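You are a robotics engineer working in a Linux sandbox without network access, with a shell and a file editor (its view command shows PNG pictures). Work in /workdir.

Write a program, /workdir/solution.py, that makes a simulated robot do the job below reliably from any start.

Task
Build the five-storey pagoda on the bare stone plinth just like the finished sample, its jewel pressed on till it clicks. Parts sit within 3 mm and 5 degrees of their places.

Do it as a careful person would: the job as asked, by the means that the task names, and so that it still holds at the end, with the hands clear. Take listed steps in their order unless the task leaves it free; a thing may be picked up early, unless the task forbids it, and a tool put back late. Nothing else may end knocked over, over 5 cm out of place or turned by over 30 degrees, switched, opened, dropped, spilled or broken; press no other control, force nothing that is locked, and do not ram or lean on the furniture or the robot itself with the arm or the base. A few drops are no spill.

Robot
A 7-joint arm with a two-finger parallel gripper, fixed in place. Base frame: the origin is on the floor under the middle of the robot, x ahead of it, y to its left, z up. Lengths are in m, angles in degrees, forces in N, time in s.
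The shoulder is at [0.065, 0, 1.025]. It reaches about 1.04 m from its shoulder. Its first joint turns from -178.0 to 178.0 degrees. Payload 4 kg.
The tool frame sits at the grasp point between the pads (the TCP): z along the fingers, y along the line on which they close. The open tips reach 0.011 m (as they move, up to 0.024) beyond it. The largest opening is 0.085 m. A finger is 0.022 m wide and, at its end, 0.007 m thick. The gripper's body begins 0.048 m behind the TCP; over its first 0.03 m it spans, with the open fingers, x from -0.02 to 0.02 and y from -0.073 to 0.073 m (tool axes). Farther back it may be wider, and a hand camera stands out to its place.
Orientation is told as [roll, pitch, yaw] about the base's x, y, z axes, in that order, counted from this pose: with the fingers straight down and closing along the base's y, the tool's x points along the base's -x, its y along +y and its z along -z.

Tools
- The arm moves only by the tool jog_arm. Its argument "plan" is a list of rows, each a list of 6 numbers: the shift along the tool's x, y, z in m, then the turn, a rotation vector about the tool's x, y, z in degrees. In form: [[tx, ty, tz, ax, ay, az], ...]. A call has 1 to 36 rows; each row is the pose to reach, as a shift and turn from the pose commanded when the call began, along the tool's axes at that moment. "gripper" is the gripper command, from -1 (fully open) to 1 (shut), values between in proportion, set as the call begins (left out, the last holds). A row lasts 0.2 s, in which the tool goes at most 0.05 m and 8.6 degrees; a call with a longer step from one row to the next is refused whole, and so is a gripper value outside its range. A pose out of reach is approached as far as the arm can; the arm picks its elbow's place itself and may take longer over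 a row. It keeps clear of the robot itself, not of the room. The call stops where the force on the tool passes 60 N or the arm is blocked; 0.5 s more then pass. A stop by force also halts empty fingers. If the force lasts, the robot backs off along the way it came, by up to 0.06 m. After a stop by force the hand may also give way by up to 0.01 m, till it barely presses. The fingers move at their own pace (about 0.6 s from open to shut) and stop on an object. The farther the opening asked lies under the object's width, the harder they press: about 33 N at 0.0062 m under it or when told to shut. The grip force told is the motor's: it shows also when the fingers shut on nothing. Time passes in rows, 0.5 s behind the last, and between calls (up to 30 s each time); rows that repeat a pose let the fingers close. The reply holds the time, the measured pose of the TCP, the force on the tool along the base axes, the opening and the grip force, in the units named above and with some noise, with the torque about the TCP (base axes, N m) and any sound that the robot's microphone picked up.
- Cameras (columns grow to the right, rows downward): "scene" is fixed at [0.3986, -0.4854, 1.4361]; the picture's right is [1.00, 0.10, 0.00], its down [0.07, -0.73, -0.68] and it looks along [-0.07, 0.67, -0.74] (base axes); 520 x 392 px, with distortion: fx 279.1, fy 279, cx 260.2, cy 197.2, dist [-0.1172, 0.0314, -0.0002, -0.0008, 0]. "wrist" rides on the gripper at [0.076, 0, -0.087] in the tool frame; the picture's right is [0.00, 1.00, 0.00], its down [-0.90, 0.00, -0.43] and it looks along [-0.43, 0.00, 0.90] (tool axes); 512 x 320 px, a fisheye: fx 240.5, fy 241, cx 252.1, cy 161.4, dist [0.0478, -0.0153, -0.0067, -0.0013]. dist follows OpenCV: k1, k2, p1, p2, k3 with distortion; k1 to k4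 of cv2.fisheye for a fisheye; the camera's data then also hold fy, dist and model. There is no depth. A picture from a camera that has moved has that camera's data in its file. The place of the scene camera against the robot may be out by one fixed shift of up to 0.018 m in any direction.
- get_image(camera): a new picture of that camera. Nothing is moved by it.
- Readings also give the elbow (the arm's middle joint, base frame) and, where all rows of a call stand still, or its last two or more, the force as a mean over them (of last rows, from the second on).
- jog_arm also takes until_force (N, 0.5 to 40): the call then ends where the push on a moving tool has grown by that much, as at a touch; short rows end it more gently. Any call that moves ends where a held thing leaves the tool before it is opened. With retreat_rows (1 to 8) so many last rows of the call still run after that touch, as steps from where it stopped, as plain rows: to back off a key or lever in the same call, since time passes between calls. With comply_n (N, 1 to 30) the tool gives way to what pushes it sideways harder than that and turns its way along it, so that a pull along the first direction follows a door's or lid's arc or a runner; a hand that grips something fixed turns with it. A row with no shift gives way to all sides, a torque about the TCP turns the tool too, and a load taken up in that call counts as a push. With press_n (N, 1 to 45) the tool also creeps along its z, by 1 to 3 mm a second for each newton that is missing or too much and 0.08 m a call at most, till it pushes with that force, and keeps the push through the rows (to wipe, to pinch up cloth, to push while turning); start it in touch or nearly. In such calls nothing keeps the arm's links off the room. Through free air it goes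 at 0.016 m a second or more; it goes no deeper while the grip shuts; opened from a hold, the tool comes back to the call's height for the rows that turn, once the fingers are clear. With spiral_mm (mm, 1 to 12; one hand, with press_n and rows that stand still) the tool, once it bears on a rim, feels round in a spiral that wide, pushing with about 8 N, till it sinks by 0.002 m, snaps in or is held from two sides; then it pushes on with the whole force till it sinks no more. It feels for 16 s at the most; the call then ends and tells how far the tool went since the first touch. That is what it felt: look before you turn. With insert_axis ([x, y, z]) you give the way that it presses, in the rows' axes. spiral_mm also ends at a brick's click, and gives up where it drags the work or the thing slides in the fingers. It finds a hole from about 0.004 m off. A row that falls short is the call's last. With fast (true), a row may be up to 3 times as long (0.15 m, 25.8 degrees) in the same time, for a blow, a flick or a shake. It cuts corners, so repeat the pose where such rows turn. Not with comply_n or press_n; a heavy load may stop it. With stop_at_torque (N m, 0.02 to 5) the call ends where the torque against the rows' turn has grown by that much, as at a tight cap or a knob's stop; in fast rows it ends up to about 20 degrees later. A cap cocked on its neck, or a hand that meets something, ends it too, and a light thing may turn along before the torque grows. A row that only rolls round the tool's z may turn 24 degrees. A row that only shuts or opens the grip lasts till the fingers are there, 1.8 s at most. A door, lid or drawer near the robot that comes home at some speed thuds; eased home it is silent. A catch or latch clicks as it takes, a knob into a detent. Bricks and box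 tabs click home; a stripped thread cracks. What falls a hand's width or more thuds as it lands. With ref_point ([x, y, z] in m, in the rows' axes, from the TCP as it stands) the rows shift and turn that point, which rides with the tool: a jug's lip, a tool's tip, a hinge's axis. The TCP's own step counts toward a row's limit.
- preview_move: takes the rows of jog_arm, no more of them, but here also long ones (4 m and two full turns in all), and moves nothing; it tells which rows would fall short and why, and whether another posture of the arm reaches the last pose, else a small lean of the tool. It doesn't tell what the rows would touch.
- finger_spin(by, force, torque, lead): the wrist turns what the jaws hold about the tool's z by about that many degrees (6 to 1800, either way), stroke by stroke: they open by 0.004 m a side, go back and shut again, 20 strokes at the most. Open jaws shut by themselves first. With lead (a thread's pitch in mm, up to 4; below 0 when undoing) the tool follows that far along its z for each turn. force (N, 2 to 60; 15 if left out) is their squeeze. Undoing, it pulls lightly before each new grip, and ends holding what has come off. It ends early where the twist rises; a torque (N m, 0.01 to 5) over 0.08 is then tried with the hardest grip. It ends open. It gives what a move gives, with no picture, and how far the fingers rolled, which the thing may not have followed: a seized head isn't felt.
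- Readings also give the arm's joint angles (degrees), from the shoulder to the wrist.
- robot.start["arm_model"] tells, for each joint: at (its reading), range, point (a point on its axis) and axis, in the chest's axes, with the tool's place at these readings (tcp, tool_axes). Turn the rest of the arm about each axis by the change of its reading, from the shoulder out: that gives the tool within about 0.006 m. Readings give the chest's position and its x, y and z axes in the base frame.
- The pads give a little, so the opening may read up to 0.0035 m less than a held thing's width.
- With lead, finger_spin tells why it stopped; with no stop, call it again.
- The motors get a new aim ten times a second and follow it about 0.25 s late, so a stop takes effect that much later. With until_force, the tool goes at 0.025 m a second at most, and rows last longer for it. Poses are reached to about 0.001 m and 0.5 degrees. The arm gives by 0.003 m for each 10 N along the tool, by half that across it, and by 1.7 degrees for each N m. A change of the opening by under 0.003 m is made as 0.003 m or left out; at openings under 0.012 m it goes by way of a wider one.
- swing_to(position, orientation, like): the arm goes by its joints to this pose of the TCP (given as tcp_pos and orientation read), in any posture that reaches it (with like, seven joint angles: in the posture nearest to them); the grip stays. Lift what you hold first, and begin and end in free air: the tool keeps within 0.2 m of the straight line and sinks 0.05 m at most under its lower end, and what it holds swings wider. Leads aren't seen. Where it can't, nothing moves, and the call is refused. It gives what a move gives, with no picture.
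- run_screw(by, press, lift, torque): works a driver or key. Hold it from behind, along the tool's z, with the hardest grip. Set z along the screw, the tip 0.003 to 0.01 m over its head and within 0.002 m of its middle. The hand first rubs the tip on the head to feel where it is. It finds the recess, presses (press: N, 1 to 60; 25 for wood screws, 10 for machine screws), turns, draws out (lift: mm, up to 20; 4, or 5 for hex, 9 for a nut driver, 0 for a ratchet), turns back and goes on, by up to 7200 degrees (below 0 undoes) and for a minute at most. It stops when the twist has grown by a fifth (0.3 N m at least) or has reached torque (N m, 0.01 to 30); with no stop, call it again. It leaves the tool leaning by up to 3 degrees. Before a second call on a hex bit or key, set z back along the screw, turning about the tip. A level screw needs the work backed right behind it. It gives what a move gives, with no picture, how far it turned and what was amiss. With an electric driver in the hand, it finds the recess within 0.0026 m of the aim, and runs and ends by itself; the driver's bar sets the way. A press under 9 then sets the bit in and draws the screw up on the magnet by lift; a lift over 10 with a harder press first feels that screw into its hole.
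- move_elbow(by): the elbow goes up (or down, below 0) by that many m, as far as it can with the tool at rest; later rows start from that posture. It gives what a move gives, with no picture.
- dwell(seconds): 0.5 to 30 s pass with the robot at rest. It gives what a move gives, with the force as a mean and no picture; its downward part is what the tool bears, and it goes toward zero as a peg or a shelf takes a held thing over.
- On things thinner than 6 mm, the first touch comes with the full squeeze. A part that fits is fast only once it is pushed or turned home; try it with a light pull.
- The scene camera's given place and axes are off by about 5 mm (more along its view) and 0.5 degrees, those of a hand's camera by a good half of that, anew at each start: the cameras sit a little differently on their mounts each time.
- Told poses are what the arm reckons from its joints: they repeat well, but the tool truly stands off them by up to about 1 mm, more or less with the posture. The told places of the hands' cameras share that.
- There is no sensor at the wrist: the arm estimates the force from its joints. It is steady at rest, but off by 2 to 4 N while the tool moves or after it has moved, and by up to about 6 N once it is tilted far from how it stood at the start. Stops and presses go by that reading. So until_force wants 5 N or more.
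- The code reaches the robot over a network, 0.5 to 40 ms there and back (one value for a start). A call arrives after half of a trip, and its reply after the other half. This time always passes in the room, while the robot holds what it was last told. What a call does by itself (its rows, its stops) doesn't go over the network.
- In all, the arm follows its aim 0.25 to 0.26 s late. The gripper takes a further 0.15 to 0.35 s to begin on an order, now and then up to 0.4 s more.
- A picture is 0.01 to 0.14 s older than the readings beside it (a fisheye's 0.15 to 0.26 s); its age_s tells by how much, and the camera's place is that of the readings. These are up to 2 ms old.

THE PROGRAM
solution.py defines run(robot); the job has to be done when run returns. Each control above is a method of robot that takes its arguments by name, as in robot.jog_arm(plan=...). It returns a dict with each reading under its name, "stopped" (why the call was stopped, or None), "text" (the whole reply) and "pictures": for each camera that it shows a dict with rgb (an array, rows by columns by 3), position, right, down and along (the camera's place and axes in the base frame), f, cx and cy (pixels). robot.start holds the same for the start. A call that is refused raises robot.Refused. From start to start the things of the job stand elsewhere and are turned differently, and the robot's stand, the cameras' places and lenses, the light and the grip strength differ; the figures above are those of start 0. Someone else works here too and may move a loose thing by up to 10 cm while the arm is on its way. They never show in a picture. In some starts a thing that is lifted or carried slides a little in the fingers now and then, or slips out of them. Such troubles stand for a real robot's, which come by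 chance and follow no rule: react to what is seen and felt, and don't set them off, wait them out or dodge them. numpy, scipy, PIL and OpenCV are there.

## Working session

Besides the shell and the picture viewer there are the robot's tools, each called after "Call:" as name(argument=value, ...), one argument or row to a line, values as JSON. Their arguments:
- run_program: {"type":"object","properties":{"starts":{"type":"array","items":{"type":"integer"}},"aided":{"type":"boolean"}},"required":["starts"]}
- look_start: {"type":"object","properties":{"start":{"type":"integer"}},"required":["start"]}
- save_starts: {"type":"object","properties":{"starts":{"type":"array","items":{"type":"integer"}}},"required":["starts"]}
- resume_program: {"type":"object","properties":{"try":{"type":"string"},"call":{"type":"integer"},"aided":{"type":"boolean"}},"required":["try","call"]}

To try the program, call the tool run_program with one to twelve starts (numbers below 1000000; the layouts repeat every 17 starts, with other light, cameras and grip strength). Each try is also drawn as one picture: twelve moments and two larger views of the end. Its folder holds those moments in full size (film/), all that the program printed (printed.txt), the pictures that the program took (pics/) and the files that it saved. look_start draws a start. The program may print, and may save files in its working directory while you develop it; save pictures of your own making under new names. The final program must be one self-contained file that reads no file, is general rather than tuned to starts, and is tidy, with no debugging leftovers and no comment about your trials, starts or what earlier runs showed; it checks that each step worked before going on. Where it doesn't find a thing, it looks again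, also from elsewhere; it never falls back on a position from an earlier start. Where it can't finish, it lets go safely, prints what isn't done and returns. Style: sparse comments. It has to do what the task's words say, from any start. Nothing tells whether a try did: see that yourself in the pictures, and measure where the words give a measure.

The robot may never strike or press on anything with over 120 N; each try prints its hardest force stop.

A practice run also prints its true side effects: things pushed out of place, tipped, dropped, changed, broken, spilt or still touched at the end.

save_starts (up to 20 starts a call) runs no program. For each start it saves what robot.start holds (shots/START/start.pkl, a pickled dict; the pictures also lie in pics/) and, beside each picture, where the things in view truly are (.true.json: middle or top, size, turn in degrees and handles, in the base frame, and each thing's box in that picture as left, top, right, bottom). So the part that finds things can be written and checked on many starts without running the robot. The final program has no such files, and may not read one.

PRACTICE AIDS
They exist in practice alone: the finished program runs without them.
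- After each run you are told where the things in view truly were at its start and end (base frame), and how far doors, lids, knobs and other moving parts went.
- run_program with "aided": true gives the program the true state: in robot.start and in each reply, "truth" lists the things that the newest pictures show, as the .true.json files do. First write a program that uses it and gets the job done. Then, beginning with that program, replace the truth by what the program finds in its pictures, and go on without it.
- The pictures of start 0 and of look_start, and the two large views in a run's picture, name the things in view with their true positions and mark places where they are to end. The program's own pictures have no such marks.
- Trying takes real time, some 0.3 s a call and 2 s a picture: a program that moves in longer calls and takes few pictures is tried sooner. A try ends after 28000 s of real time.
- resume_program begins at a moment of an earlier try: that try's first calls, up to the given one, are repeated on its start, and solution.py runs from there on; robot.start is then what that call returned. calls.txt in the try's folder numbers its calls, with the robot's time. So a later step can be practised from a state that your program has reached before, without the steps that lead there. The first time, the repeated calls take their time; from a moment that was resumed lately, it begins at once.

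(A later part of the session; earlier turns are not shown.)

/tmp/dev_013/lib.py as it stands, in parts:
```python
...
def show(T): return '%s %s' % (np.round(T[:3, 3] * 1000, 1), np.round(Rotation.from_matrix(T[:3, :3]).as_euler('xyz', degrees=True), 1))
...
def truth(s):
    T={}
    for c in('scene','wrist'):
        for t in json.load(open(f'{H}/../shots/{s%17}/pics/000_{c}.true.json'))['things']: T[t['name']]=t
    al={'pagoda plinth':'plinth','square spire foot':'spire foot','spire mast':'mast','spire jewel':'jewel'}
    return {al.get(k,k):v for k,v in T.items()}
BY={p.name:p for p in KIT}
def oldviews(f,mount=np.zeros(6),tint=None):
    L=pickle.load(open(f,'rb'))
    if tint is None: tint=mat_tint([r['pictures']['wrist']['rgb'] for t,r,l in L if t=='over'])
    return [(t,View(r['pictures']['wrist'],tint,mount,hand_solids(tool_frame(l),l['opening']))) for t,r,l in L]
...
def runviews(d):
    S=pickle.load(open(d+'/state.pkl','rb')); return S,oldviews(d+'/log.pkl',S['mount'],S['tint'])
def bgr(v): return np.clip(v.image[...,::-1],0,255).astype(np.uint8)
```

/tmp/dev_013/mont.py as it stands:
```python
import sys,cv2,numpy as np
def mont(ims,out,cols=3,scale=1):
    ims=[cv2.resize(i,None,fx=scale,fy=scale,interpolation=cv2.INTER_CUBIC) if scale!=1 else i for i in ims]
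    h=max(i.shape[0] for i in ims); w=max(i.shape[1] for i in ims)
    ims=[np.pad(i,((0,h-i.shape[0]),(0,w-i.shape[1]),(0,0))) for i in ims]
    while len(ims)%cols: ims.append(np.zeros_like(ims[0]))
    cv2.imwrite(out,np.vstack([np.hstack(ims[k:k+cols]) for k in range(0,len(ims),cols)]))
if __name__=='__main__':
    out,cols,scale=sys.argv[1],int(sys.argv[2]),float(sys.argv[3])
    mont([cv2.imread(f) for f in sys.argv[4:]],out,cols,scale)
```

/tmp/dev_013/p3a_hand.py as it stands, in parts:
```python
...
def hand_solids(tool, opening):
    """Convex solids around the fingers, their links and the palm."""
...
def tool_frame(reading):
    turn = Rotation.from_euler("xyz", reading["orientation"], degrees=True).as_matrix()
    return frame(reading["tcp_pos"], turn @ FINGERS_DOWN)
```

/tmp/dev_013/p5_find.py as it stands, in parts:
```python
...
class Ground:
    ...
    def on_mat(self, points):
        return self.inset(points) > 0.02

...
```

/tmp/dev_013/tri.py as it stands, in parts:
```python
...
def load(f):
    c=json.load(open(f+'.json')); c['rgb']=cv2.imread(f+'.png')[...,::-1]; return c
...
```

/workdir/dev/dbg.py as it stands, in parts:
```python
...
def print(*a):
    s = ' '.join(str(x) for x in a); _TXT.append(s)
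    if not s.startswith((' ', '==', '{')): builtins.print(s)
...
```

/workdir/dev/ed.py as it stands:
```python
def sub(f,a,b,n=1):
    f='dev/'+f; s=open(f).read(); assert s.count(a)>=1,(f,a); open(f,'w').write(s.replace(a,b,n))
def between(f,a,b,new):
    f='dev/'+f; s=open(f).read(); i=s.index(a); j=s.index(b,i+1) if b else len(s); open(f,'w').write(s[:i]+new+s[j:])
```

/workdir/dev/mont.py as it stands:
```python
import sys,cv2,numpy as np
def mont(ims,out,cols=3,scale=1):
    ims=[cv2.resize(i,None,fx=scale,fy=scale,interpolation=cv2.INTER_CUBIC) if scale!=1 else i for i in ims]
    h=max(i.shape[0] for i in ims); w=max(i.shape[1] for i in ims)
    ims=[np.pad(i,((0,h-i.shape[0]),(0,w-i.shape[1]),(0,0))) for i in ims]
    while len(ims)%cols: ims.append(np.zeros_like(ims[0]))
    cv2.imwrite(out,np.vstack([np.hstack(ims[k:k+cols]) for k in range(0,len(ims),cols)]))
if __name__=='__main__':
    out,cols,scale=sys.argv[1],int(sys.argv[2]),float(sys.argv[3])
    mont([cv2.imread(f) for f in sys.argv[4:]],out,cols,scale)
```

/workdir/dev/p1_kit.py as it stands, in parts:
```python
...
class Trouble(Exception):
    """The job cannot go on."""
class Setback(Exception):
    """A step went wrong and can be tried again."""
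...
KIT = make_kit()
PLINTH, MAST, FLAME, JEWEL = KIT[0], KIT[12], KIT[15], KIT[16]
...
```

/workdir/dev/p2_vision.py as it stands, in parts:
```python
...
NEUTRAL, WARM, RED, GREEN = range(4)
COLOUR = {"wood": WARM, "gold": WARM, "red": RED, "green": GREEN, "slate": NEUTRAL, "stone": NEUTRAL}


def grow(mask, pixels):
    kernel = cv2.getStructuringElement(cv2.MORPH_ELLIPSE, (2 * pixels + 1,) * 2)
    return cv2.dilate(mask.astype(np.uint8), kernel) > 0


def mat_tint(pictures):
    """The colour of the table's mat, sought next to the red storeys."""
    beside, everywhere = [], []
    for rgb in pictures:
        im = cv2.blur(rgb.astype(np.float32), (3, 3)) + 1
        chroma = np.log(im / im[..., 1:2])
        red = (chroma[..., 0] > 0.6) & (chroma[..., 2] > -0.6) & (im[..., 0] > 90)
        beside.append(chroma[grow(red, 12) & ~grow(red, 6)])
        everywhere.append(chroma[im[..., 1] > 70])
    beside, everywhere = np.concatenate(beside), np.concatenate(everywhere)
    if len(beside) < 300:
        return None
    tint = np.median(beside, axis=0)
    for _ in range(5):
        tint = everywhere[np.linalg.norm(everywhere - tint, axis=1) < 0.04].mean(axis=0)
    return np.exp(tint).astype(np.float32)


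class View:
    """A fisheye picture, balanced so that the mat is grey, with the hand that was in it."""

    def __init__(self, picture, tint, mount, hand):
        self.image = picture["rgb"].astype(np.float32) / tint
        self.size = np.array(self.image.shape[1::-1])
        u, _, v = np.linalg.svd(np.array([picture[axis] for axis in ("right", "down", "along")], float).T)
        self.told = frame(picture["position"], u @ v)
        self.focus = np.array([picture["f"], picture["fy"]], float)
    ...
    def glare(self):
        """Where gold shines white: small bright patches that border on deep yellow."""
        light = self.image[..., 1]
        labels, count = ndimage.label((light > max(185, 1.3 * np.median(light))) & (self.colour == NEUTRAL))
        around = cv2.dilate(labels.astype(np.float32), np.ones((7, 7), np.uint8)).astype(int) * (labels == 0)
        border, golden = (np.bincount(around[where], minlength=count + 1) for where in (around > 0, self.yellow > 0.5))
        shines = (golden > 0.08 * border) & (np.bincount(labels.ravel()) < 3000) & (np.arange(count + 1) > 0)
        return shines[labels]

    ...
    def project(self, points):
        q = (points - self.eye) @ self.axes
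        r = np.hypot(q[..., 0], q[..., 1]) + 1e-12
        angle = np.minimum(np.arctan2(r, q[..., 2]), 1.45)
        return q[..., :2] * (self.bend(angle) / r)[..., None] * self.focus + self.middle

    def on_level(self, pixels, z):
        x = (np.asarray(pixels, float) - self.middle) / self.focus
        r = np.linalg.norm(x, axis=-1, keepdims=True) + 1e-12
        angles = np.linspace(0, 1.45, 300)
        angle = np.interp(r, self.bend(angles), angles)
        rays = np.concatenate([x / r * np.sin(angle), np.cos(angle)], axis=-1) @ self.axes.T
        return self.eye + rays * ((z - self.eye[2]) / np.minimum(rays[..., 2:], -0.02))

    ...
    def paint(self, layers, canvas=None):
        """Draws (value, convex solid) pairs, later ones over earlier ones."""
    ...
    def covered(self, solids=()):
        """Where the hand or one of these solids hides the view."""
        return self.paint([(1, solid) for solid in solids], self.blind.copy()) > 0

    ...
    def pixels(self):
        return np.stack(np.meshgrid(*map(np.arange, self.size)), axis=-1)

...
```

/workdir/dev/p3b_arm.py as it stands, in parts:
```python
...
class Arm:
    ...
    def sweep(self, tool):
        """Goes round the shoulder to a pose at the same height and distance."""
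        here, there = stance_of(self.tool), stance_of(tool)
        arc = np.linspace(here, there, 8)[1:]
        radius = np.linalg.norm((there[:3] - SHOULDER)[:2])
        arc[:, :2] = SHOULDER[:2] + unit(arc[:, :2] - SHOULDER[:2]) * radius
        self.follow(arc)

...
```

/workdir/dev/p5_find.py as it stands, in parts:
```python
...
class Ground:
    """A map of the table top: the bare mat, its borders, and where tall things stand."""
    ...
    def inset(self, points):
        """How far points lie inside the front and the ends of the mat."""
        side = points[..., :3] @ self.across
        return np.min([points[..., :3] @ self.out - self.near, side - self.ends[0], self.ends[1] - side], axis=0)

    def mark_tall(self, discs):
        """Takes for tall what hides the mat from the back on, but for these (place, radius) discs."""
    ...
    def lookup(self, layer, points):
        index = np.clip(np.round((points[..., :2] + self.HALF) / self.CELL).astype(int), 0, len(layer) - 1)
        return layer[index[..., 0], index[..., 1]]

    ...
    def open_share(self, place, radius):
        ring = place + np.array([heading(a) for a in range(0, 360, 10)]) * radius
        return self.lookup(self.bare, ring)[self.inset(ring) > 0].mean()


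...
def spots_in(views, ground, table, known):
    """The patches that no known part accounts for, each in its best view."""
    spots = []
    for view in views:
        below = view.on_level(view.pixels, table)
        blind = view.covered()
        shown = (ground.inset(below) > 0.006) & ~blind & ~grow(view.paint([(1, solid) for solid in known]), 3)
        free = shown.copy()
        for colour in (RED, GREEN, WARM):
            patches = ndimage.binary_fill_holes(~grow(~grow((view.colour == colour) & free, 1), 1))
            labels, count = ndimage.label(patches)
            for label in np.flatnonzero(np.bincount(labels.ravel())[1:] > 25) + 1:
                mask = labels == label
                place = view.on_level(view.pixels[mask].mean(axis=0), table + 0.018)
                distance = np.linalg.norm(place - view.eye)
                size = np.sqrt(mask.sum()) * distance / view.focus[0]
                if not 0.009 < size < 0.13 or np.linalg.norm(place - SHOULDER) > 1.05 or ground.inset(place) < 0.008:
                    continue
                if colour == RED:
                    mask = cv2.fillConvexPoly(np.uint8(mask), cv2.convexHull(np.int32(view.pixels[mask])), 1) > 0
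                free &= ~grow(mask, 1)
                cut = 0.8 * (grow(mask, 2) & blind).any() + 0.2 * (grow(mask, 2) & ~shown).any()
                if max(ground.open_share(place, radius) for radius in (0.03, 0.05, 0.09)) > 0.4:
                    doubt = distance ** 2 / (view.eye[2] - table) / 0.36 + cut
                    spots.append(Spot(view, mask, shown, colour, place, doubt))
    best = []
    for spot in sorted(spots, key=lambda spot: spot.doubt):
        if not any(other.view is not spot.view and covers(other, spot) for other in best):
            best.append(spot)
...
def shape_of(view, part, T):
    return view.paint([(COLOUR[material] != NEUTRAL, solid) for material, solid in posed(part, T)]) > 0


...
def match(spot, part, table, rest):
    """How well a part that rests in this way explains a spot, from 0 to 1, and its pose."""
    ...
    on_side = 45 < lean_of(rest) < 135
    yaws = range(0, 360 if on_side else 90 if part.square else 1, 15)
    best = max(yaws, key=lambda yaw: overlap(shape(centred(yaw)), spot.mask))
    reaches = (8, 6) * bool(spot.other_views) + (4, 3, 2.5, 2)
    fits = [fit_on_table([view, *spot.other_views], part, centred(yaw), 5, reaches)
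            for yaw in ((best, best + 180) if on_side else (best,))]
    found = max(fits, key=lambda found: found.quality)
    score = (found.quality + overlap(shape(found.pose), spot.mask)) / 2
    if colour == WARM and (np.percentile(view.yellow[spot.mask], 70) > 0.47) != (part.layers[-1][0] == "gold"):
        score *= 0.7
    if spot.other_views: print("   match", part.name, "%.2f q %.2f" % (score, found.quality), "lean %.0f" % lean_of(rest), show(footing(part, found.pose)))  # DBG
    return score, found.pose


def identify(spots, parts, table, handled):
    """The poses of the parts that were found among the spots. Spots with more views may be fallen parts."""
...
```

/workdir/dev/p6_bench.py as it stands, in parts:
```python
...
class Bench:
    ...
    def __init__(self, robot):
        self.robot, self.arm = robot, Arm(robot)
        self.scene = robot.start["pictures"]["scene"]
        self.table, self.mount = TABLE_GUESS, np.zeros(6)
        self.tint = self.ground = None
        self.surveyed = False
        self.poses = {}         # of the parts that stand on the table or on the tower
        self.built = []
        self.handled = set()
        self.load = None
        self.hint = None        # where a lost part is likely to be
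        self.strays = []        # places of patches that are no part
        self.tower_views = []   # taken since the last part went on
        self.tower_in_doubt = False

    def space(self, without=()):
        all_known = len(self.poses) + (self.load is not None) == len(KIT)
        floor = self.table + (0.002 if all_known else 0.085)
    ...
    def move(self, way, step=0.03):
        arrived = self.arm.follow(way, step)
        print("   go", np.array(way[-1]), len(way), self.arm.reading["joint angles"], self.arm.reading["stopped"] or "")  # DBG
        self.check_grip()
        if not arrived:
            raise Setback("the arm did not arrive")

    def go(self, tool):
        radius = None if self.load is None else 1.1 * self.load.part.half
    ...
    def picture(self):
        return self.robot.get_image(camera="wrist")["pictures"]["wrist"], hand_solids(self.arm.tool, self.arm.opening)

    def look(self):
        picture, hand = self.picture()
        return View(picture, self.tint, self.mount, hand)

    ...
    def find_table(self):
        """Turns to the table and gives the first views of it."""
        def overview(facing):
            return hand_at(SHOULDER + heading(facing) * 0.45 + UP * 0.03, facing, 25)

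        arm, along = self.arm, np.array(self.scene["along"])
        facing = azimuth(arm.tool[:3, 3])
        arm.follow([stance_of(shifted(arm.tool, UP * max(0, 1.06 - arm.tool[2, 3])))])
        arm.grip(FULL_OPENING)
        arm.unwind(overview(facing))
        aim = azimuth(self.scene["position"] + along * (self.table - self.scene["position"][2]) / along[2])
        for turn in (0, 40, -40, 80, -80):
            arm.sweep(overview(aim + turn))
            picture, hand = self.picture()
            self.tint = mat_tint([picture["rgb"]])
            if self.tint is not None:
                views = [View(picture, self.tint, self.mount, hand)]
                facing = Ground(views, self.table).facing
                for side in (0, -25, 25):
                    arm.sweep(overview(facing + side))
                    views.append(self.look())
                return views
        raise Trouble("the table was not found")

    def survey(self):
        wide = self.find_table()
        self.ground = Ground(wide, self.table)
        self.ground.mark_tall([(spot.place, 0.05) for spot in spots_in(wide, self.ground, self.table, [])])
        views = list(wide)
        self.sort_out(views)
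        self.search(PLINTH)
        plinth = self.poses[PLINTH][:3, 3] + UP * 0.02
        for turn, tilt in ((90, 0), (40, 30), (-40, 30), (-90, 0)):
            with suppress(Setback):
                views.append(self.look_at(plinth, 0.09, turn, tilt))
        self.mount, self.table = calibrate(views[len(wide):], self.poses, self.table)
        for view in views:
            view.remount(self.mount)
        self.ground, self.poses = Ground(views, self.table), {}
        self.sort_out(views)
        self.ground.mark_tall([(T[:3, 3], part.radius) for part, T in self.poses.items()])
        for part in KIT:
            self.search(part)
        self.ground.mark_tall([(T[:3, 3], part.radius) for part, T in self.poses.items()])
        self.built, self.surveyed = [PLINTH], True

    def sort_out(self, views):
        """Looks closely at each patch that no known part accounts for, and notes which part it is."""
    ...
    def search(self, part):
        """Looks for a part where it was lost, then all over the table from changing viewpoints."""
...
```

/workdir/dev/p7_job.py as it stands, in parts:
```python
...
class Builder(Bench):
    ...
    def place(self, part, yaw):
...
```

View /tmp/m.png

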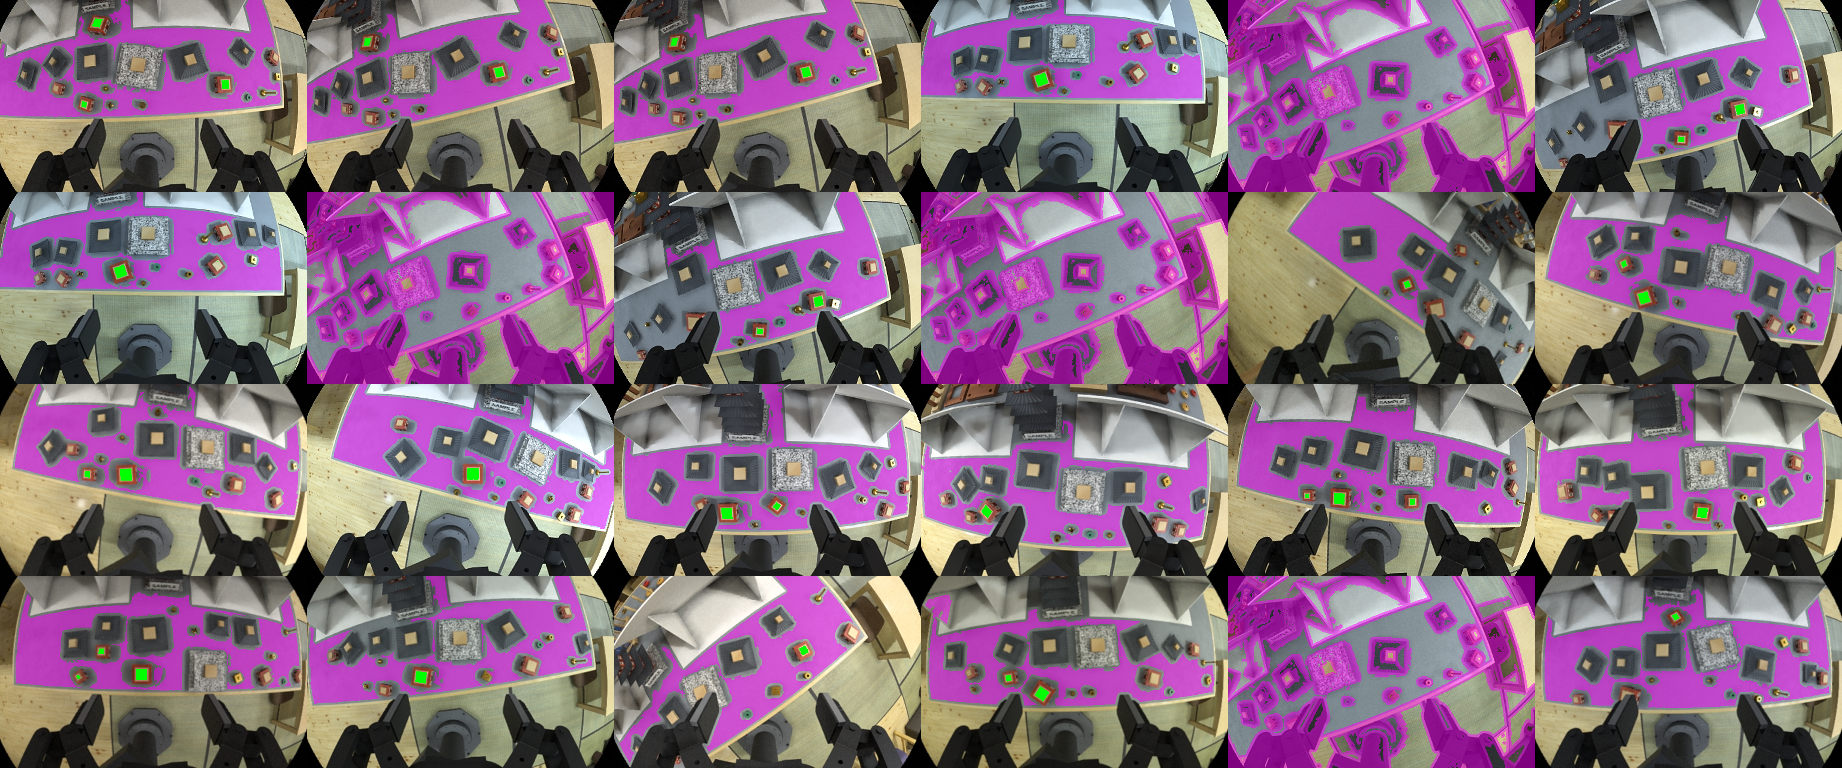

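```bash
cd /workdir && cat > /tmp/tint.py <<'E'
import sys; sys.path.insert(0,'dev')
from lib import *
def new_tint(rgb):
    soft = np.log(cv2.GaussianBlur(rgb.astype(np.float32), (0, 0), 1.5) + 8)
    light = soft[..., 1]
    labels = ndimage.label(~grow((np.hypot(*np.gradient(light)) > 0.022) | (light < np.log(50)), 1))[0]
    res=[]
    for label in np.flatnonzero(np.bincount(labels.ravel())[1:] > 3000) + 1:
        patch = labels == label
        tint = np.median(rgb[patch] / rgb[patch][:, 1:2], axis=0)
        r, _, b = (soft - np.log(tint)).transpose(2, 0, 1)
        inside = cv2.fillConvexPoly(np.uint8(patch), cv2.convexHull(cv2.findNonZero(np.uint8(patch))), 1)>0
        warm = ndimage.label(~grow(r - b < 0.3, 1))[0]
        count = len(np.setdiff1d(warm[inside], warm[~inside]))
        res.append((count, ndimage.label(~grow(r - b < 0.3, 1) & ndimage.binary_fill_holes(patch))[1], tint))
    return sorted(res,key=lambda x:-x[0])
for f in sorted(glob.glob('runs/0*_start*/log.pkl')):
    d=os.path.dirname(f); L=pickle.load(open(f,'rb'))
    if not L or not(L[0][0]=='over' or 'find_table' in L[0][0]) or d[5:8] in('003','005','009','010','021'): continue
    out=[]
    for k in (0,2,3):
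        rgb=L[k][1]['pictures']['wrist']['rgb']; R=new_tint(rgb)
        if k==0: old=mat_tint([rgb])
        out.append('%4.1f %s %s'%(np.abs(np.log(R[0][2]/old)).max()*100,[r[0] for r in R[:3]],[r[1] for r in R[:3]]))
    print(d[5:],' | '.join(out))
E
python /tmp/tint.py
```

```text
006_start11  0.2 [7, 0, 0] [3, 1, 0] |  0.5 [5, 1, 1] [1, 0, 0] |  0.3 [3, 0, 0] [1, 0, 0]
006_start12  0.2 [12, 0, 0] [2, 0, 0] |  0.2 [5, 0, 0] [3, 0, 0] |  0.2 [9, 0, 0] [4, 0, 0]
006_start5  0.2 [11, 0, 0] [6, 0, 0] |  0.9 [7, 0, 0] [3, 0, 0] |  0.9 [8, 0, 0] [4, 0, 0]
007_start0  0.3 [8, 0, 0] [4, 0, 0] |  0.7 [6, 0, 0] [4, 0, 0] |  0.3 [9] [4]
007_start1  0.2 [12, 0, 0] [9, 0, 0] |  0.1 [7, 1, 0] [4, 0, 0] |  0.1 [8, 0] [4, 0]
007_start2  0.1 [12, 0] [9, 0] |  0.5 [6, 1, 0] [5, 0, 0] |  0.0 [9, 0, 0] [3, 0, 0]
007_start3  0.2 [12, 0, 0] [5, 0, 0] |  0.7 [3, 1, 0] [1, 0, 0] |  0.6 [8, 0] [2, 0]
007_start4  0.6 [4, 0, 0] [1, 0, 0] |  0.9 [7, 2, 0] [4, 0, 0] |  0.9 [8, 0, 0] [5, 0, 0]
007_start5  0.3 [12, 0, 0] [5, 0, 0] |  1.3 [5, 1, 0] [3, 1, 0] |  1.2 [10, 0] [3, 0]
007_start6  0.1 [7, 0, 0] [4, 0, 0] |  0.1 [5, 2, 0] [1, 0, 0] |  0.2 [11, 0] [8, 0]
007_start7  0.2 [12, 4, 0] [5, 0, 0] |  0.4 [8, 0, 0] [5, 0, 0] |  0.3 [9, 0] [6, 0]
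007_start8  0.2 [13, 0] [10, 0] |  0.4 [7, 1, 0] [5, 0, 0] |  0.3 [9] [6]
008_start10  0.3 [8, 0, 0] [5, 0, 0] |  0.2 [4, 1, 0] [2, 0, 0] |  0.3 [10, 1] [4, 0]
008_start13  0.3 [15, 0, 0] [8, 0, 0] |  0.5 [4, 1, 0] [2, 0, 0] |  0.5 [10, 1, 0] [6, 0, 0]
008_start14  0.1 [16, 0, 0] [3, 0, 0] |  0.6 [6, 2, 0] [4, 0, 0] |  0.3 [7, 1, 0] [4, 0, 0]
008_start15  0.4 [12, 0, 0] [2, 0, 0] |  0.4 [6, 2, 0] [4, 0, 0] |  0.4 [8, 0, 0] [3, 0, 0]
008_start16  0.2 [4, 0, 0] [1, 0, 0] |  0.4 [5, 1, 0] [3, 0, 0] |  0.4 [9] [4]
008_start9  0.2 [14, 0, 0] [11, 0, 0] |  0.5 [6, 0, 0] [4, 0, 0] |  0.2 [10, 0] [5, 0]
013_start0  0.2 [15, 0, 0] [14, 0, 0] |  0.2 [15, 0, 0] [6, 0, 0] |  0.4 [14, 0, 0] [11, 0, 0]
022_start1  0.2 [14, 0, 0] [6, 0, 0] |  0.3 [14, 0, 0] [5, 0, 0] |  0.5 [14, 0, 0] [7, 0, 0]
022_start2  0.1 [12, 0, 0] [6, 0, 0] |  0.1 [7, 3, 0] [4, 0, 0] |  0.4 [10, 0] [8, 0]
022_start3  0.3 [11, 4, 0] [3, 2, 0] |  0.4 [8, 3, 0] [5, 0, 0] |  0.8 [7, 3, 0] [3, 0, 0]
023_start2  0.2 [11, 0, 0] [6, 0, 0] |  0.2 [7, 3, 0] [4, 0, 0] |  0.4 [10, 0] [7, 0]
023_start4  0.9 [6, 4, 1] [1, 1, 0] |  0.8 [9, 2, 0] [5, 3, 0] |  0.3 [16, 0] [4, 0]
023_start5  0.2 [15, 0] [7, 0] |  0.7 [17, 0, 0] [9, 0, 0] |  0.5 [12, 0] [6, 0]
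023_start6  0.2 [16, 0, 0] [11, 0, 0] |  0.1 [7, 5, 0] [5, 2, 0] |  0.2 [16, 0, 0] [9, 0, 0]
023_start7  0.3 [14, 0, 0] [5, 0, 0] |  0.3 [19, 0, 0] [3, 0, 0] |  0.3 [11, 3, 0] [5, 0, 0]
023_start8  0.2 [15, 0, 0] [10, 0, 0] |  0.3 [16, 0, 0] [10, 0, 0] |  0.3 [11, 2] [6, 0]
025_start10  5.0 [16, 0, 0] [8, 0, 0] |  5.2 [10, 3, 0] [4, 0, 0] |  4.6 [12, 0] [8, 0]
025_start11  0.2 [13, 0, 0] [10, 0, 0] |  0.6 [15, 0, 0] [5, 0, 0] |  0.4 [14, 0] [5, 0]
025_start12  0.1 [16, 0, 0] [2, 0, 0] |  0.4 [7, 4, 0] [4, 0, 0] |  0.1 [7, 2, 0] [4, 0, 0]
025_start13  0.1 [15, 0, 0] [8, 0, 0] |  0.5 [15, 0, 0] [8, 0, 0] |  0.4 [14, 2, 0] [6, 0, 0]
025_start14  0.1 [16, 0, 0] [7, 0, 0] |  0.2 [16, 0, 0] [1, 0, 0] |  0.3 [6, 5, 2] [1, 2, 0]
025_start15  0.1 [9, 0, 0] [5, 0, 0] |  0.2 [11, 0, 0] [4, 0, 0] |  0.6 [11, 0, 0] [3, 0, 0]
025_start16  0.2 [14, 1, 0] [11, 0, 0] |  0.4 [15, 0, 0] [6, 0, 0] |  0.7 [9, 0, 0] [3, 0, 0]
025_start2  0.2 [11, 0, 0] [6, 0, 0] |  0.2 [8, 3, 0] [6, 0, 0] |  0.4 [11, 0] [8, 0]
025_start9  0.2 [14, 0, 0] [9, 0, 0] |  0.2 [16, 0, 0] [11, 0, 0] |  0.5 [6, 3, 0] [3, 0, 0]
```

```bash
cd /workdir && python - <<'E'
import sys; sys.path.insert(0,'dev')
from ed import *
between('p2_vision.py','def mat_tint(pictures):','class View:','''def hull_of(mask):
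    return cv2.fillConvexPoly(np.uint8(mask), cv2.convexHull(cv2.findNonZero(np.uint8(mask))), 1) > 0


def mat_tint(rgb):
    """The colour of the table's mat: that of the even patch which surrounds the most coloured things."""
    soft = np.log(cv2.GaussianBlur(rgb.astype(np.float32), (0, 0), 1.5) + 8)
    light = soft[..., 1]
    labels = ndimage.label(~grow((np.hypot(*np.gradient(light)) > 0.022) | (light < np.log(50)), 1))[0]
    best, most = None, 2
    for label in np.flatnonzero(np.bincount(labels.ravel())[1:] > 3000) + 1:
        patch, hull = rgb[labels == label].astype(np.float32) + 1, hull_of(labels == label)
        tint = np.median(patch / patch[:, 1:2], axis=0)
        things = ndimage.label(~grow((soft - np.log(tint)) @ [1, 0, -1] < 0.3, 1))[0]
        count = len(np.setdiff1d(things[hull], things[~hull]))
        if count > most:
            best, most = tint, count
    return best


''')
sub('p5_find.py','''                    mask = cv2.fillConvexPoly(np.uint8(mask), cv2.convexHull(np.int32(view.pixels[mask])), 1) > 0
''','''                    mask = hull_of(mask)
''')
f='p6_bench.py'
between(f,'''            self.tint = mat_tint([picture["rgb"]])''','''        self.sort_out(views)
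        self.search(PLINTH)''','''            self.tint = mat_tint(picture["rgb"])
            if self.tint is None:
                continue
            views = [View(picture, self.tint, self.mount, hand)]
            facing = Ground(views, self.table).facing
            for side in (0, -25, 25):
                arm.sweep(overview(facing + side))
                views.append(self.look())
            ground = Ground(views, self.table)
            spots = spots_in(views, ground, self.table, [])
            if sum(spot.colour == RED for spot in spots) >= 3:
                ground.mark_tall([(spot.place, 0.05) for spot in spots])
                return ground, views
        raise Trouble("the table was not found")

    def survey(self):
        self.ground, wide = self.find_table()
        views = list(wide)
''')
sub(f,'"""Turns to the table and gives the first views of it."""','"""Turns to the table on which the red storeys stand, and gives its map and the first views of it."""')
sub(f,'''        if not arrived:
            raise Setback("the arm did not arrive")
''','''        if not arrived:
            self.bumps += bool(self.arm.reading["stopped"])
            raise (Setback if self.bumps < 3 else Trouble)("the arm did not arrive")
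''')
sub(f,'''        self.tower_in_doubt = False

    def space''','''        self.tower_in_doubt = False
        self.bumps = 0

    def space''')
sub('lib.py',"mat_tint([r['pictures']['wrist']['rgb'] for t,r,l in L if t=='over'])","mat_tint(L[0][1]['pictures']['wrist']['rgb'])")
E
grep -v "   go \|pic " runs/025_start15/trace.txt | cut -c1-250 | head; cat > /tmp/v4.py <<'E'
import sys; sys.path.insert(0,'dev')
from lib import *
d=sys.argv[1]; P=np.array(eval(sys.argv[2]))
S,V=runviews(d); V=[v for t,v in V]
g=Ground(V[:20],S['table']); print('inset',g.inset(P),g.near,g.ends,g.facing, [g.open_share(P,r) for r in (0.03,0.05,0.09)])
ims=[]
for i,v in enumerate(V):
    c=v.project(P)
    if v.inside(c,10) and not v.covered()[int(c[1]),int(c[0])] and len(ims)<12:
        sp=[s for s in spots_in([v],g,S['table'],[]) if np.linalg.norm(s.place-P)<0.03]
        half=40; u=np.clip(c.astype(int)-half,0,v.size-2*half); cut=lambda a: cv2.resize(a[u[1]:u[1]+2*half,u[0]:u[0]+2*half],None,fx=4,fy=4,interpolation=cv2.INTER_NEAREST)
        im=cut(bgr(v)); shown=g.inset(v.on_level(v.pixels,S['table']))>0.006
        for m,col in [(shown,(255,0,255))]+[(s.mask,(0,255,255)) for s in sp]:
            cv2.drawContours(im,cv2.findContours(cut(m.astype(np.uint8)),cv2.RETR_LIST,cv2.CHAIN_APPROX_NONE)[0],-1,col,1)
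        cv2.putText(im,'%d %s'%(i,['%.2f'%s.doubt for s in sp]),(5,20),0,0.6,(255,255,0),2); ims.append(im)
mont(ims,'/tmp/m.png',6,1)
E
python /tmp/v4.py runs/025_start15 "[0.15,0.296,0.738]"
```

```text
  sorted 15 20 16 ['small roof', 'smallest roof', 'smallest storey', 'jewel', 'lotus collar', 'largest storey', 'medium storey', 'plinth', 'small storey', 'medium roof', 'large storey', 'largest roof', 'mast', 'nine-ring sleeve', 'large roof']
calib [-1.07  2.56  1.72 -5.71 -3.24 -5.01  0.38] rms 0.26740071544736 61 sway 0.05102754619933387
  sorted 21 21 17 ['jewel', 'small roof', 'plinth', 'smallest roof', 'smallest storey', 'nine-ring sleeve', 'small storey', 'lotus collar', 'largest storey', 'medium storey', 'medium roof', 'largest roof', 'mast', 'large storey', 'large roof']
  sorted 5 3 1 []
  sorted 6 1 1 ['spire foot']
  sorted 5 3 0 []
  sorted 6 0 0 []
  sorted 5 2 2 []
  sorted 5 1 0 []
Stopped: the flame ornament was not found on the table.
inset 0.002477941579439702 0.31300820767439225 [-0.69  0.59] 45.06478195635617 [np.float64(1.0), np.float64(0.5555555555555556), np.float64(0.3333333333333333)]
```

View /tmp/m.png

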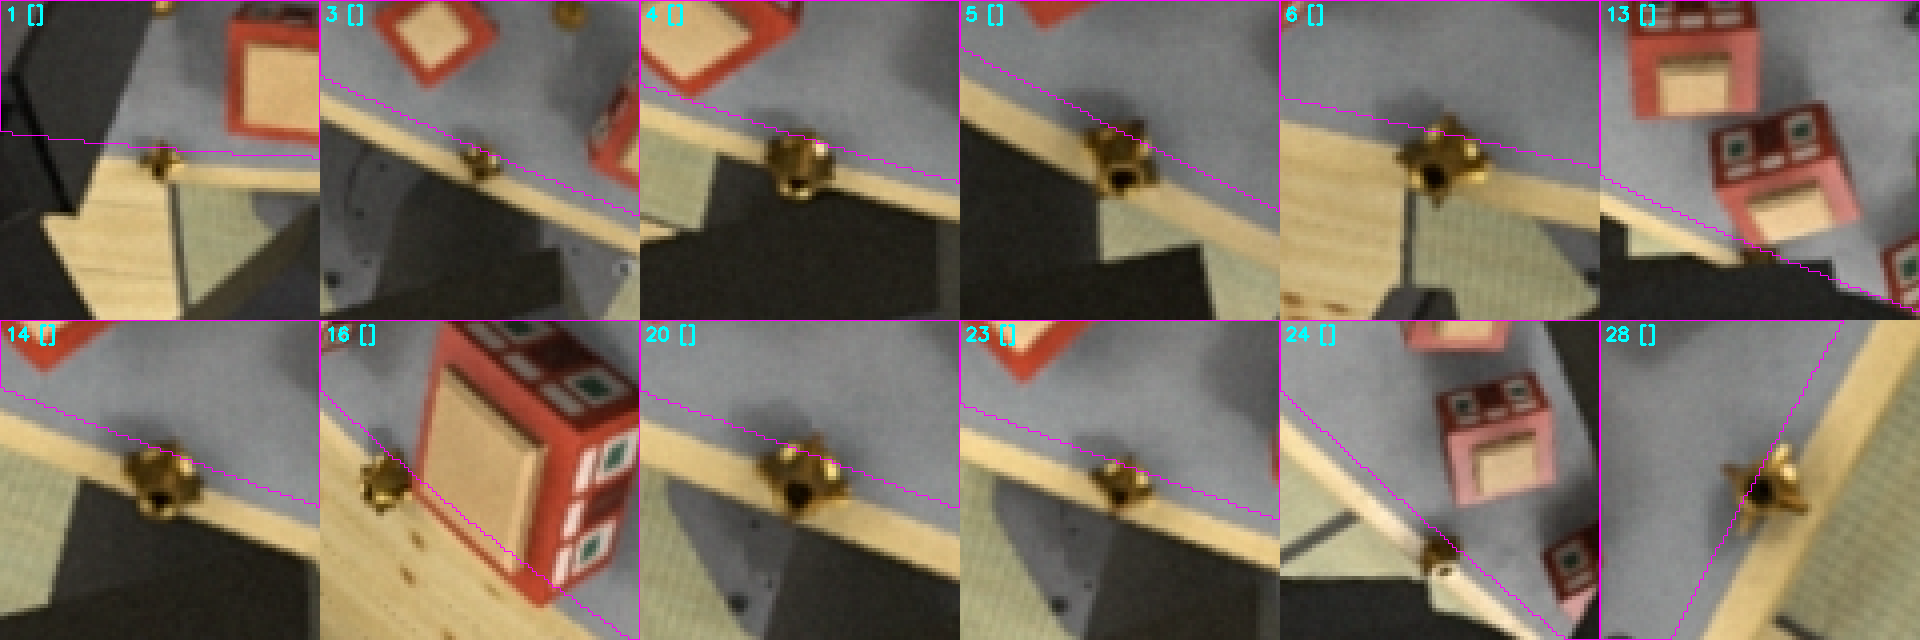

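```bash
cd /workdir && cat > /tmp/v5.py <<'E'
import sys; sys.path.insert(0,'dev')
from lib import *
for d in sorted(glob.glob('runs/02[35]_start*')):
    if d.endswith('10'): continue
    L=pickle.load(open(d+'/log.pkl','rb'))[:20]; S=pickle.load(open(d+'/state.pkl','rb'))
    V=[View(r['pictures']['wrist'],S['tint'],S['mount'],hand_solids(tool_frame(l),l['opening'])) for t,r,l in L]
    g=Ground(V,S['table']); rim=[];fl=[];gold=[]
    for v in V:
        ins=g.inset(v.on_level(v.pixels,S['table'])); ok=~v.covered()&(v.colour==WARM)
        rim.append(v.yellow[ok&(ins<-0.004)&(ins>-0.014)]); fl.append(v.yellow[ok&(ins<-0.025)&(ins>-0.06)])
        for n,T in L[-1][1]['poses'].items():
            if n in('flame ornament','jewel','spire foot','nine-ring sleeve') and np.linalg.norm(T[:3,3]-v.eye)<0.33 and v.inside(v.project(T[:3,3]),20): gold.append(v.yellow[~grow(~shape_of(v,BY[n],T),1)&ok])
    print(d[5:],'rim',np.percentile(np.concatenate(rim),[50,90,98]),'floor',np.percentile(np.concatenate(fl),[50,90,98]),'gold',np.percentile(np.concatenate(gold),[5,15,50]) if gold else '')
E
python /tmp/v5.py
```

```text
023_start2 rim [0.32 0.39 0.41] floor [0.33 0.39 0.44] gold [0.3  0.46 0.72]
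023_start4 rim [0.33 0.38 0.4 ] floor [0.33 0.38 0.44] gold 
023_start5 rim [0.33 0.38 0.4 ] floor [0.33 0.38 0.44] gold 
023_start6 rim [0.32 0.37 0.4 ] floor [0.32 0.38 0.43] gold [0.3  0.43 0.7 ]
023_start7 rim [0.32 0.38 0.67] floor [0.32 0.38 0.45] gold 
023_start8 rim [0.33 0.38 0.39] floor [0.32 0.39 0.45] gold [0.28 0.46 0.74]
025_start11 rim [0.33 0.39 0.42] floor [0.32 0.38 0.44] gold 
025_start12 rim [0.33 0.4  0.42] floor [0.33 0.39 0.46] gold [0.3  0.45 0.77]
025_start13 rim [0.33 0.39 0.41] floor [0.33 0.39 0.45] gold [0.29 0.41 0.71]
025_start14 rim [0.32 0.38 0.4 ] floor [0.32 0.37 0.43] gold [0.3  0.45 0.75]
025_start15 rim [0.32 0.37 0.4 ] floor [0.32 0.38 0.45] gold 
025_start16 rim [0.33 0.39 0.41] floor [0.35 0.39 0.45] gold 
025_start2 rim [0.32 0.38 0.42] floor [0.33 0.39 0.44] gold 
025_start9 rim [0.32 0.38 0.4 ] floor [0.33 0.38 0.43] gold 
```

```bash
cd /workdir && python - <<'E'
import sys; sys.path.insert(0,'dev')
from ed import *
f='p5_find.py'
sub(f,'''        below = view.on_level(view.pixels, table)
        blind = view.covered()
        shown = (ground.inset(below) > 0.006) & ~blind & ~grow(view.paint([(1, solid) for solid in known]), 3)
        free = shown.copy()
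''','''        inset, blind = ground.inset(view.on_level(view.pixels, table)), view.covered()
        shown = (inset > -0.04) & ~blind & ~grow(view.paint([(1, solid) for solid in known]), 3)
        rim = (inset < 0.006) & (view.colour == WARM) & (view.yellow < GOLDEN)
        free = shown & ~rim
''')
sub(f,'ground.inset(place) < 0.008:','ground.inset(place) < -0.015:')
sub(f,'70) > 0.47)','70) > GOLDEN)')
sub(f,'''        return self.lookup(self.bare, ring)[self.inset(ring) > 0].mean()''','''        on_mat = self.inset(ring) > 0
        return self.lookup(self.bare, ring)[on_mat].sum() / max(on_mat.sum(), 1)''')
f='p2_vision.py'
sub(f,'''"stone": NEUTRAL}
''','''"stone": NEUTRAL}
GOLDEN = 0.48   # gold is yellower than this (log of green over blue), wood is paler
''')
sub(f,'self.yellow > 0.5)','self.yellow > GOLDEN)')
E
cat > dev/t_survey.py <<'E'
# replays the survey pictures of recorded runs: spots and what they are taken for
import sys; sys.path.insert(0,'dev')
from lib import *
for d in sys.argv[1:]:
    L=pickle.load(open(d+'/log.pkl','rb')); S=pickle.load(open(d+'/state.pkl','rb'))
    n=next((i for i,(t,r,l) in enumerate(L) if 'survey' not in t and i>3),len(L))
    tint=mat_tint(L[0][1]['pictures']['wrist']['rgb'])
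    V=[View(r['pictures']['wrist'],tint,S['mount'],hand_solids(tool_frame(l),l['opening'])) for t,r,l in L[:n] if 'search' not in t]
    g=Ground(V[:4],0.73); s4=spots_in(V[:4],g,0.73,[])
    if d.endswith('025_start10'): V=V[:4]
    g=Ground(V,S['table']); sp=spots_in(V,g,S['table'],[]); P=identify([s for s in sp if s.doubt<1.4],KIT,S['table'],set())
    T=truth(int(d.split('start')[1]))
    stray=[(np.round(s.place[:2],2).tolist(),round(float(g.inset(s.place)),3),s.colour,round(s.doubt,1)) for s in sp if all(np.linalg.norm((s.place-U[:3,3])[:2])>0.025 for U in P.values())]
    print(d[5:],len(V),'wide: red',sum(s.colour==RED for s in s4),'of',len(s4),'missing',[p.name for p in KIT if p not in P],'wrong',[p.name for p in P if p.name in T and np.hypot(*(np.array(T[p.name]['centre'][:2])-P[p][:2,3]))>0.004],'stray',stray)
E
python dev/t_survey.py runs/025_start* runs/023_start[45678] runs/022_start[13]
```

```text
025_start10 4 wide: red 5 of 17 missing ['medium storey', 'small storey', 'smallest roof', 'flame ornament'] wrong [] stray [([0.28, 0.25], 0.066, 1, np.float64(1.3)), ([0.71, -0.04], 0.067, 1, np.float64(1.6)), ([-0.02, 0.63], 0.121, 2, np.float64(1.7)), ([0.55, -0.03], 0.052, 2, np.float64(2.4))]
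025_start11 21 wide: red 5 of 19 missing [] wrong ['large storey'] stray [([0.81, -0.1], -0.008, 1, np.float64(1.4)), ([0.55, 0.6], 0.4, 2, np.float64(1.6)), ([0.7, -0.13], -0.006, 1, np.float64(2.1)), ([0.68, -0.11], -0.005, 1, np.float64(2.2)), ([0.28, 0.41], 0.077, 2, np.float64(2.2)), ([0.28, 0.45], 0.102, 1, np.float64(2.7)), ([0.41, 0.2], 0.016, 3, np.float64(2.8)), ([0.77, 0.15], 0.198, 2, np.float64(3.5)), ([0.77, 0.13], 0.186, 2, np.float64(3.6)), ([0.57, 0.11], 0.065, 1, np.float64(4.6)), ([0.76, -0.12], 0.014, 1, np.float64(4.8))]
025_start12 23 wide: red 5 of 17 missing [] wrong [] stray [([0.5, 0.53], 0.361, 2, np.float64(1.1)), ([0.46, 0.54], 0.344, 2, np.float64(2.0)), ([0.15, 0.45], 0.065, 2, np.float64(2.6)), ([0.19, 0.4], 0.06, 2, np.float64(2.7))]
025_start13 24 wide: red 5 of 17 missing [] wrong [] stray [([0.6, 0.41], 0.247, 1, np.float64(3.2)), ([0.31, 0.51], 0.119, 1, np.float64(3.4))]
025_start14 25 wide: red 5 of 17 missing [] wrong [] stray [([0.59, 0.61], 0.388, 2, np.float64(0.8)), ([0.53, 0.54], 0.292, 2, np.float64(1.0)), ([0.58, 0.56], 0.342, 2, np.float64(1.0)), ([0.24, 0.46], 0.03, 1, np.float64(2.4)), ([0.66, 0.6], 0.429, 2, np.float64(2.4)), ([0.68, 0.58], 0.427, 2, np.float64(2.5)), ([0.69, 0.75], 0.555, 1, np.float64(2.9)), ([0.22, 0.68], 0.176, 2, np.float64(2.9)), ([0.34, 0.49], 0.126, 1, np.float64(2.9)), ([0.75, 0.63], 0.508, 2, np.float64(3.0)), ([0.77, 0.61], 0.506, 2, np.float64(3.1)), ([0.56, 0.15], 0.033, 2, np.float64(4.1)), ([0.57, 0.16], 0.056, 2, np.float64(4.5)), ([0.72, -0.01], 0.033, 1, np.float64(5.0))]
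025_start15 21 wide: red 5 of 19 missing ['spire foot'] wrong [] stray [([0.48, 0.04], 0.053, 1, np.float64(0.6)), ([0.48, 0.47], 0.363, 2, np.float64(1.1)), ([0.42, 0.09], 0.044, 3, np.float64(2.6)), ([0.83, -0.16], -0.009, 1, np.float64(2.6)), ([0.61, 0.01], 0.121, 2, np.float64(2.7)), ([0.1, 0.45], 0.075, 1, np.float64(4.0))]
025_start16 21 wide: red 5 of 17 missing [] wrong [] stray [([0.3, 0.44], 0.107, 2, np.float64(2.4)), ([0.54, 0.15], 0.068, 2, np.float64(3.1))]
025_start2 21 wide: red 5 of 17 missing [] wrong [] stray [([0.53, 0.55], 0.406, 2, np.float64(2.3)), ([0.21, 0.4], 0.07, 2, np.float64(2.7)), ([0.49, 0.1], 0.048, 1, np.float64(3.0)), ([0.23, 0.45], 0.117, 2, np.float64(3.0)), ([0.53, 0.06], 0.048, 1, np.float64(3.0)), ([0.58, -0.0], 0.044, 1, np.float64(5.2))]
025_start9 23 wide: red 5 of 17 missing [] wrong [] stray [([0.58, 0.56], 0.393, 2, np.float64(1.2)), ([0.2, 0.43], 0.031, 1, np.float64(1.7)), ([0.7, 0.19], 0.221, 1, np.float64(3.0)), ([0.73, 0.13], 0.2, 2, np.float64(3.1)), ([0.55, 0.09], 0.048, 1, np.float64(3.5))]
023_start4 20 wide: red 5 of 17 missing [] wrong [] stray [([0.55, 0.6], 0.403, 2, np.float64(1.3)), ([0.85, 0.04], 0.067, 1, np.float64(3.1)), ([0.51, 0.48], 0.289, 1, np.float64(4.4))]
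023_start5 21 wide: red 5 of 17 missing [] wrong [] stray [([0.41, 0.35], 0.124, 1, np.float64(0.6)), ([0.52, 0.63], 0.399, 2, np.float64(1.3)), ([0.2, 0.49], 0.076, 2, np.float64(2.3)), ([0.55, 0.11], 0.055, 1, np.float64(2.8)), ([0.15, 0.49], 0.04, 1, np.float64(5.0))]
023_start6 22 wide: red 5 of 17 missing [] wrong [] stray [([0.56, 0.59], 0.351, 2, np.float64(1.2)), ([0.24, 0.48], 0.05, 1, np.float64(2.3)), ([0.49, 0.25], 0.057, 1, np.float64(2.6)), ([0.27, 0.52], 0.099, 1, np.float64(2.8)), ([0.46, 0.28], 0.058, 1, np.float64(3.2)), ([0.23, 0.51], 0.063, 2, np.float64(3.6)), ([0.5, 0.52], 0.261, 1, np.float64(3.9))]
023_start7 27 wide: red 8 of 20 missing [] wrong [] stray [([0.58, 0.08], -0.0, 1, np.float64(1.2)), ([0.57, 0.57], 0.342, 2, np.float64(1.2)), ([0.7, 0.62], 0.474, 2, np.float64(1.3)), ([0.69, 0.15], 0.133, 2, np.float64(1.7)), ([0.84, 0.64], 0.542, 3, np.float64(1.7)), ([0.59, 0.12], 0.036, 1, np.float64(2.2)), ([0.67, 0.6], 0.434, 2, np.float64(2.5)), ([0.32, 0.44], 0.079, 1, np.float64(2.9)), ([0.72, 0.64], 0.503, 2, np.float64(2.9)), ([0.74, 0.62], 0.503, 2, np.float64(3.0)), ([0.82, 0.17], 0.229, 1, np.float64(3.3))]
023_start8 22 wide: red 6 of 18 missing [] wrong [] stray [([0.51, 0.48], 0.342, 2, np.float64(1.0)), ([0.3, 0.34], 0.087, 2, np.float64(1.1)), ([0.77, 0.58], 0.546, 3, np.float64(1.7)), ([0.58, 0.07], 0.096, 1, np.float64(1.8)), ([0.61, 0.64], 0.521, 1, np.float64(2.2)), ([0.54, 0.49], 0.368, 2, np.float64(2.3)), ([0.68, 0.53], 0.485, 2, np.float64(2.4)), ([0.24, 0.41], 0.101, 2, np.float64(2.4)), ([0.19, 0.44], 0.091, 1, np.float64(2.8)), ([0.77, 0.05], 0.178, 1, np.float64(3.5)), ([0.7, 0.74], 0.562, 1, np.float64(4.5))]
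022_start1 19 wide: red 5 of 16 missing [] wrong [] stray [([0.54, 0.67], 0.34, 2, np.float64(1.2)), ([0.42, 0.44], 0.096, 2, np.float64(2.3)), ([0.7, 0.19], 0.12, 1, np.float64(3.2))]
022_start3 21 wide: red 5 of 17 missing [] wrong [] stray [([0.43, -0.11], 0.065, 2, np.float64(2.7)), ([0.4, 0.4], 0.039, 2, np.float64(2.8)), ([0.5, 0.15], 0.138, 2, np.float64(2.8)), ([0.49, 0.07], 0.124, 1, np.float64(2.9)), ([0.42, -0.25], 0.057, 1, np.float64(3.5)), ([0.48, 0.16], 0.113, 1, np.float64(4.1)), ([0.39, 0.31], 0.024, 1, np.float64(4.5))]
```

```bash
cd /workdir && cat > /tmp/v6.py <<'E'
import sys; sys.path.insert(0,'dev')
from lib import *
ims=[]
for d,P,n in (('runs/025_start15',[0.481,0.029,0.74],'spire foot'),('runs/025_start11',[0.758,0.038,0.745],'large storey')):
    P=np.array(P)
    L=pickle.load(open(d+'/log.pkl','rb')); S=pickle.load(open(d+'/state.pkl','rb'))
    V=[View(r['pictures']['wrist'],S['tint'],S['mount'],hand_solids(tool_frame(l),l['opening'])) for t,r,l in L[:21]]
    g=Ground(V,S['table']); c0=len(ims)
    sp=sorted([(s.doubt,i,s) for i,v in enumerate(V) for s in spots_in([v],g,S['table'],[]) if np.linalg.norm(s.place-P)<0.03],key=lambda x:x[0])
    for _,i,s in sp[:6]:
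        v=s.view; c=v.project(P); half=40; u=np.clip(c.astype(int)-half,0,v.size-2*half); cut=lambda a: cv2.resize(a[u[1]:u[1]+2*half,u[0]:u[0]+2*half],None,fx=4,fy=4,interpolation=cv2.INTER_NEAREST)
        im=cut(bgr(v)); sc,T=match(s,BY[n],S['table'],np.eye(4))
        for m,col in [(s.mask,(0,255,255))]+([(shape_of(v,BY[n],T),(255,0,255))] if T is not None else []):
            cv2.drawContours(im,cv2.findContours(cut(m.astype(np.uint8)),cv2.RETR_LIST,cv2.CHAIN_APPROX_NONE)[0],-1,col,1)
        cv2.putText(im,'%d d%.2f s%.2f y%.2f'%(i,s.doubt,sc,np.percentile(v.yellow[s.mask],70)),(5,20),0,0.6,(255,255,0),2); ims.append(im)
        print(i,T is not None and show(T))
    while len(ims)<c0+6: ims.append(ims[-1]*0)
mont(ims,'/tmp/m.png',6,1)
E
python /tmp/v6.py; grep -v "   go \|pic " runs/025_start11/trace.txt | sed -n '/== largest storey/,/== large storey/p' | grep "==\|fit\|Try\|match\|moved" | cut -c1-150
```

```text
8 [480.5  27.9 730.4] [0. 0. 4.]
11 [481.   29.5 730.4] [ 0.  -0.   5.6]
10 [481.2  29.3 730.4] [ 0.  -0.   9.4]
17 [480.9  28.1 730.4] [-0.  -0.   8.3]
0 [480.6  29.5 730.4] [-0.   0.  10.8]
2 [481.   28.4 730.4] [-0.  0. 11.]
8 [755.   47.4 732.2] [-0.  0. 15.]
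2 [755.2  40.7 732.2] [ 0.   0.  14.5]
10 [756.7  38.8 732.2] [ 0. -0. 14.]
20 [756.9  39.3 732.2] [ 0.  -0.  14.9]
1 [755.2  40.9 732.2] [ 0.   0.  16.6]
1 False
== largest storey 93.4
  fit [239.5 419.1 732.2] [ 0.   0.  49.5] 0.46 0.72 283
  fit [241.2 421.4 732.2] [ 0.   0.  49.6] 0.38 0.65 490
Trying again: the largest storey is not where it was.
   match largest storey 0.92 q 0.87 lean 0 [231.6 409.7 732.2] [ 0.   0.  49.5]
   match largest storey 0.43 q 0.13 lean 90 [233.3 416.3 732.2] [ 0.  0. 69.]
   match largest storey 0.64 q 0.36 lean 180 [233.3 411.4 732.2] [ 0.   0.  49.4]
== largest storey 123.5
  fit [231.4 410.1 732.2] [ 0.   0.  49.4] 0.78 0.92 282
  fit [231.1 410.3 732.2] [ 0.   0.  49.7] 0.83 0.90 475
== largest roof 155.2
  fit [369.5 485.1 732.2] [ 0.   0.  38.2] 0.74 0.97 108
  fit [369.4 485.1 732.2] [ 0.  0. 40.] 0.03 0.00 163
Trying again: the largest roof is not where it was.
   match largest roof 0.84 q 0.72 lean 0 [414.3 518.1 732.2] [ 0.   0.  38.9]
== largest roof 177.7
  fit [414.5 518.1 732.2] [ 0.   0.  38.8] 0.86 0.98 107
  fit [413.9 518.3 732.2] [ 0.   0.  39.2] 0.74 0.97 167
== large storey 210.7
```

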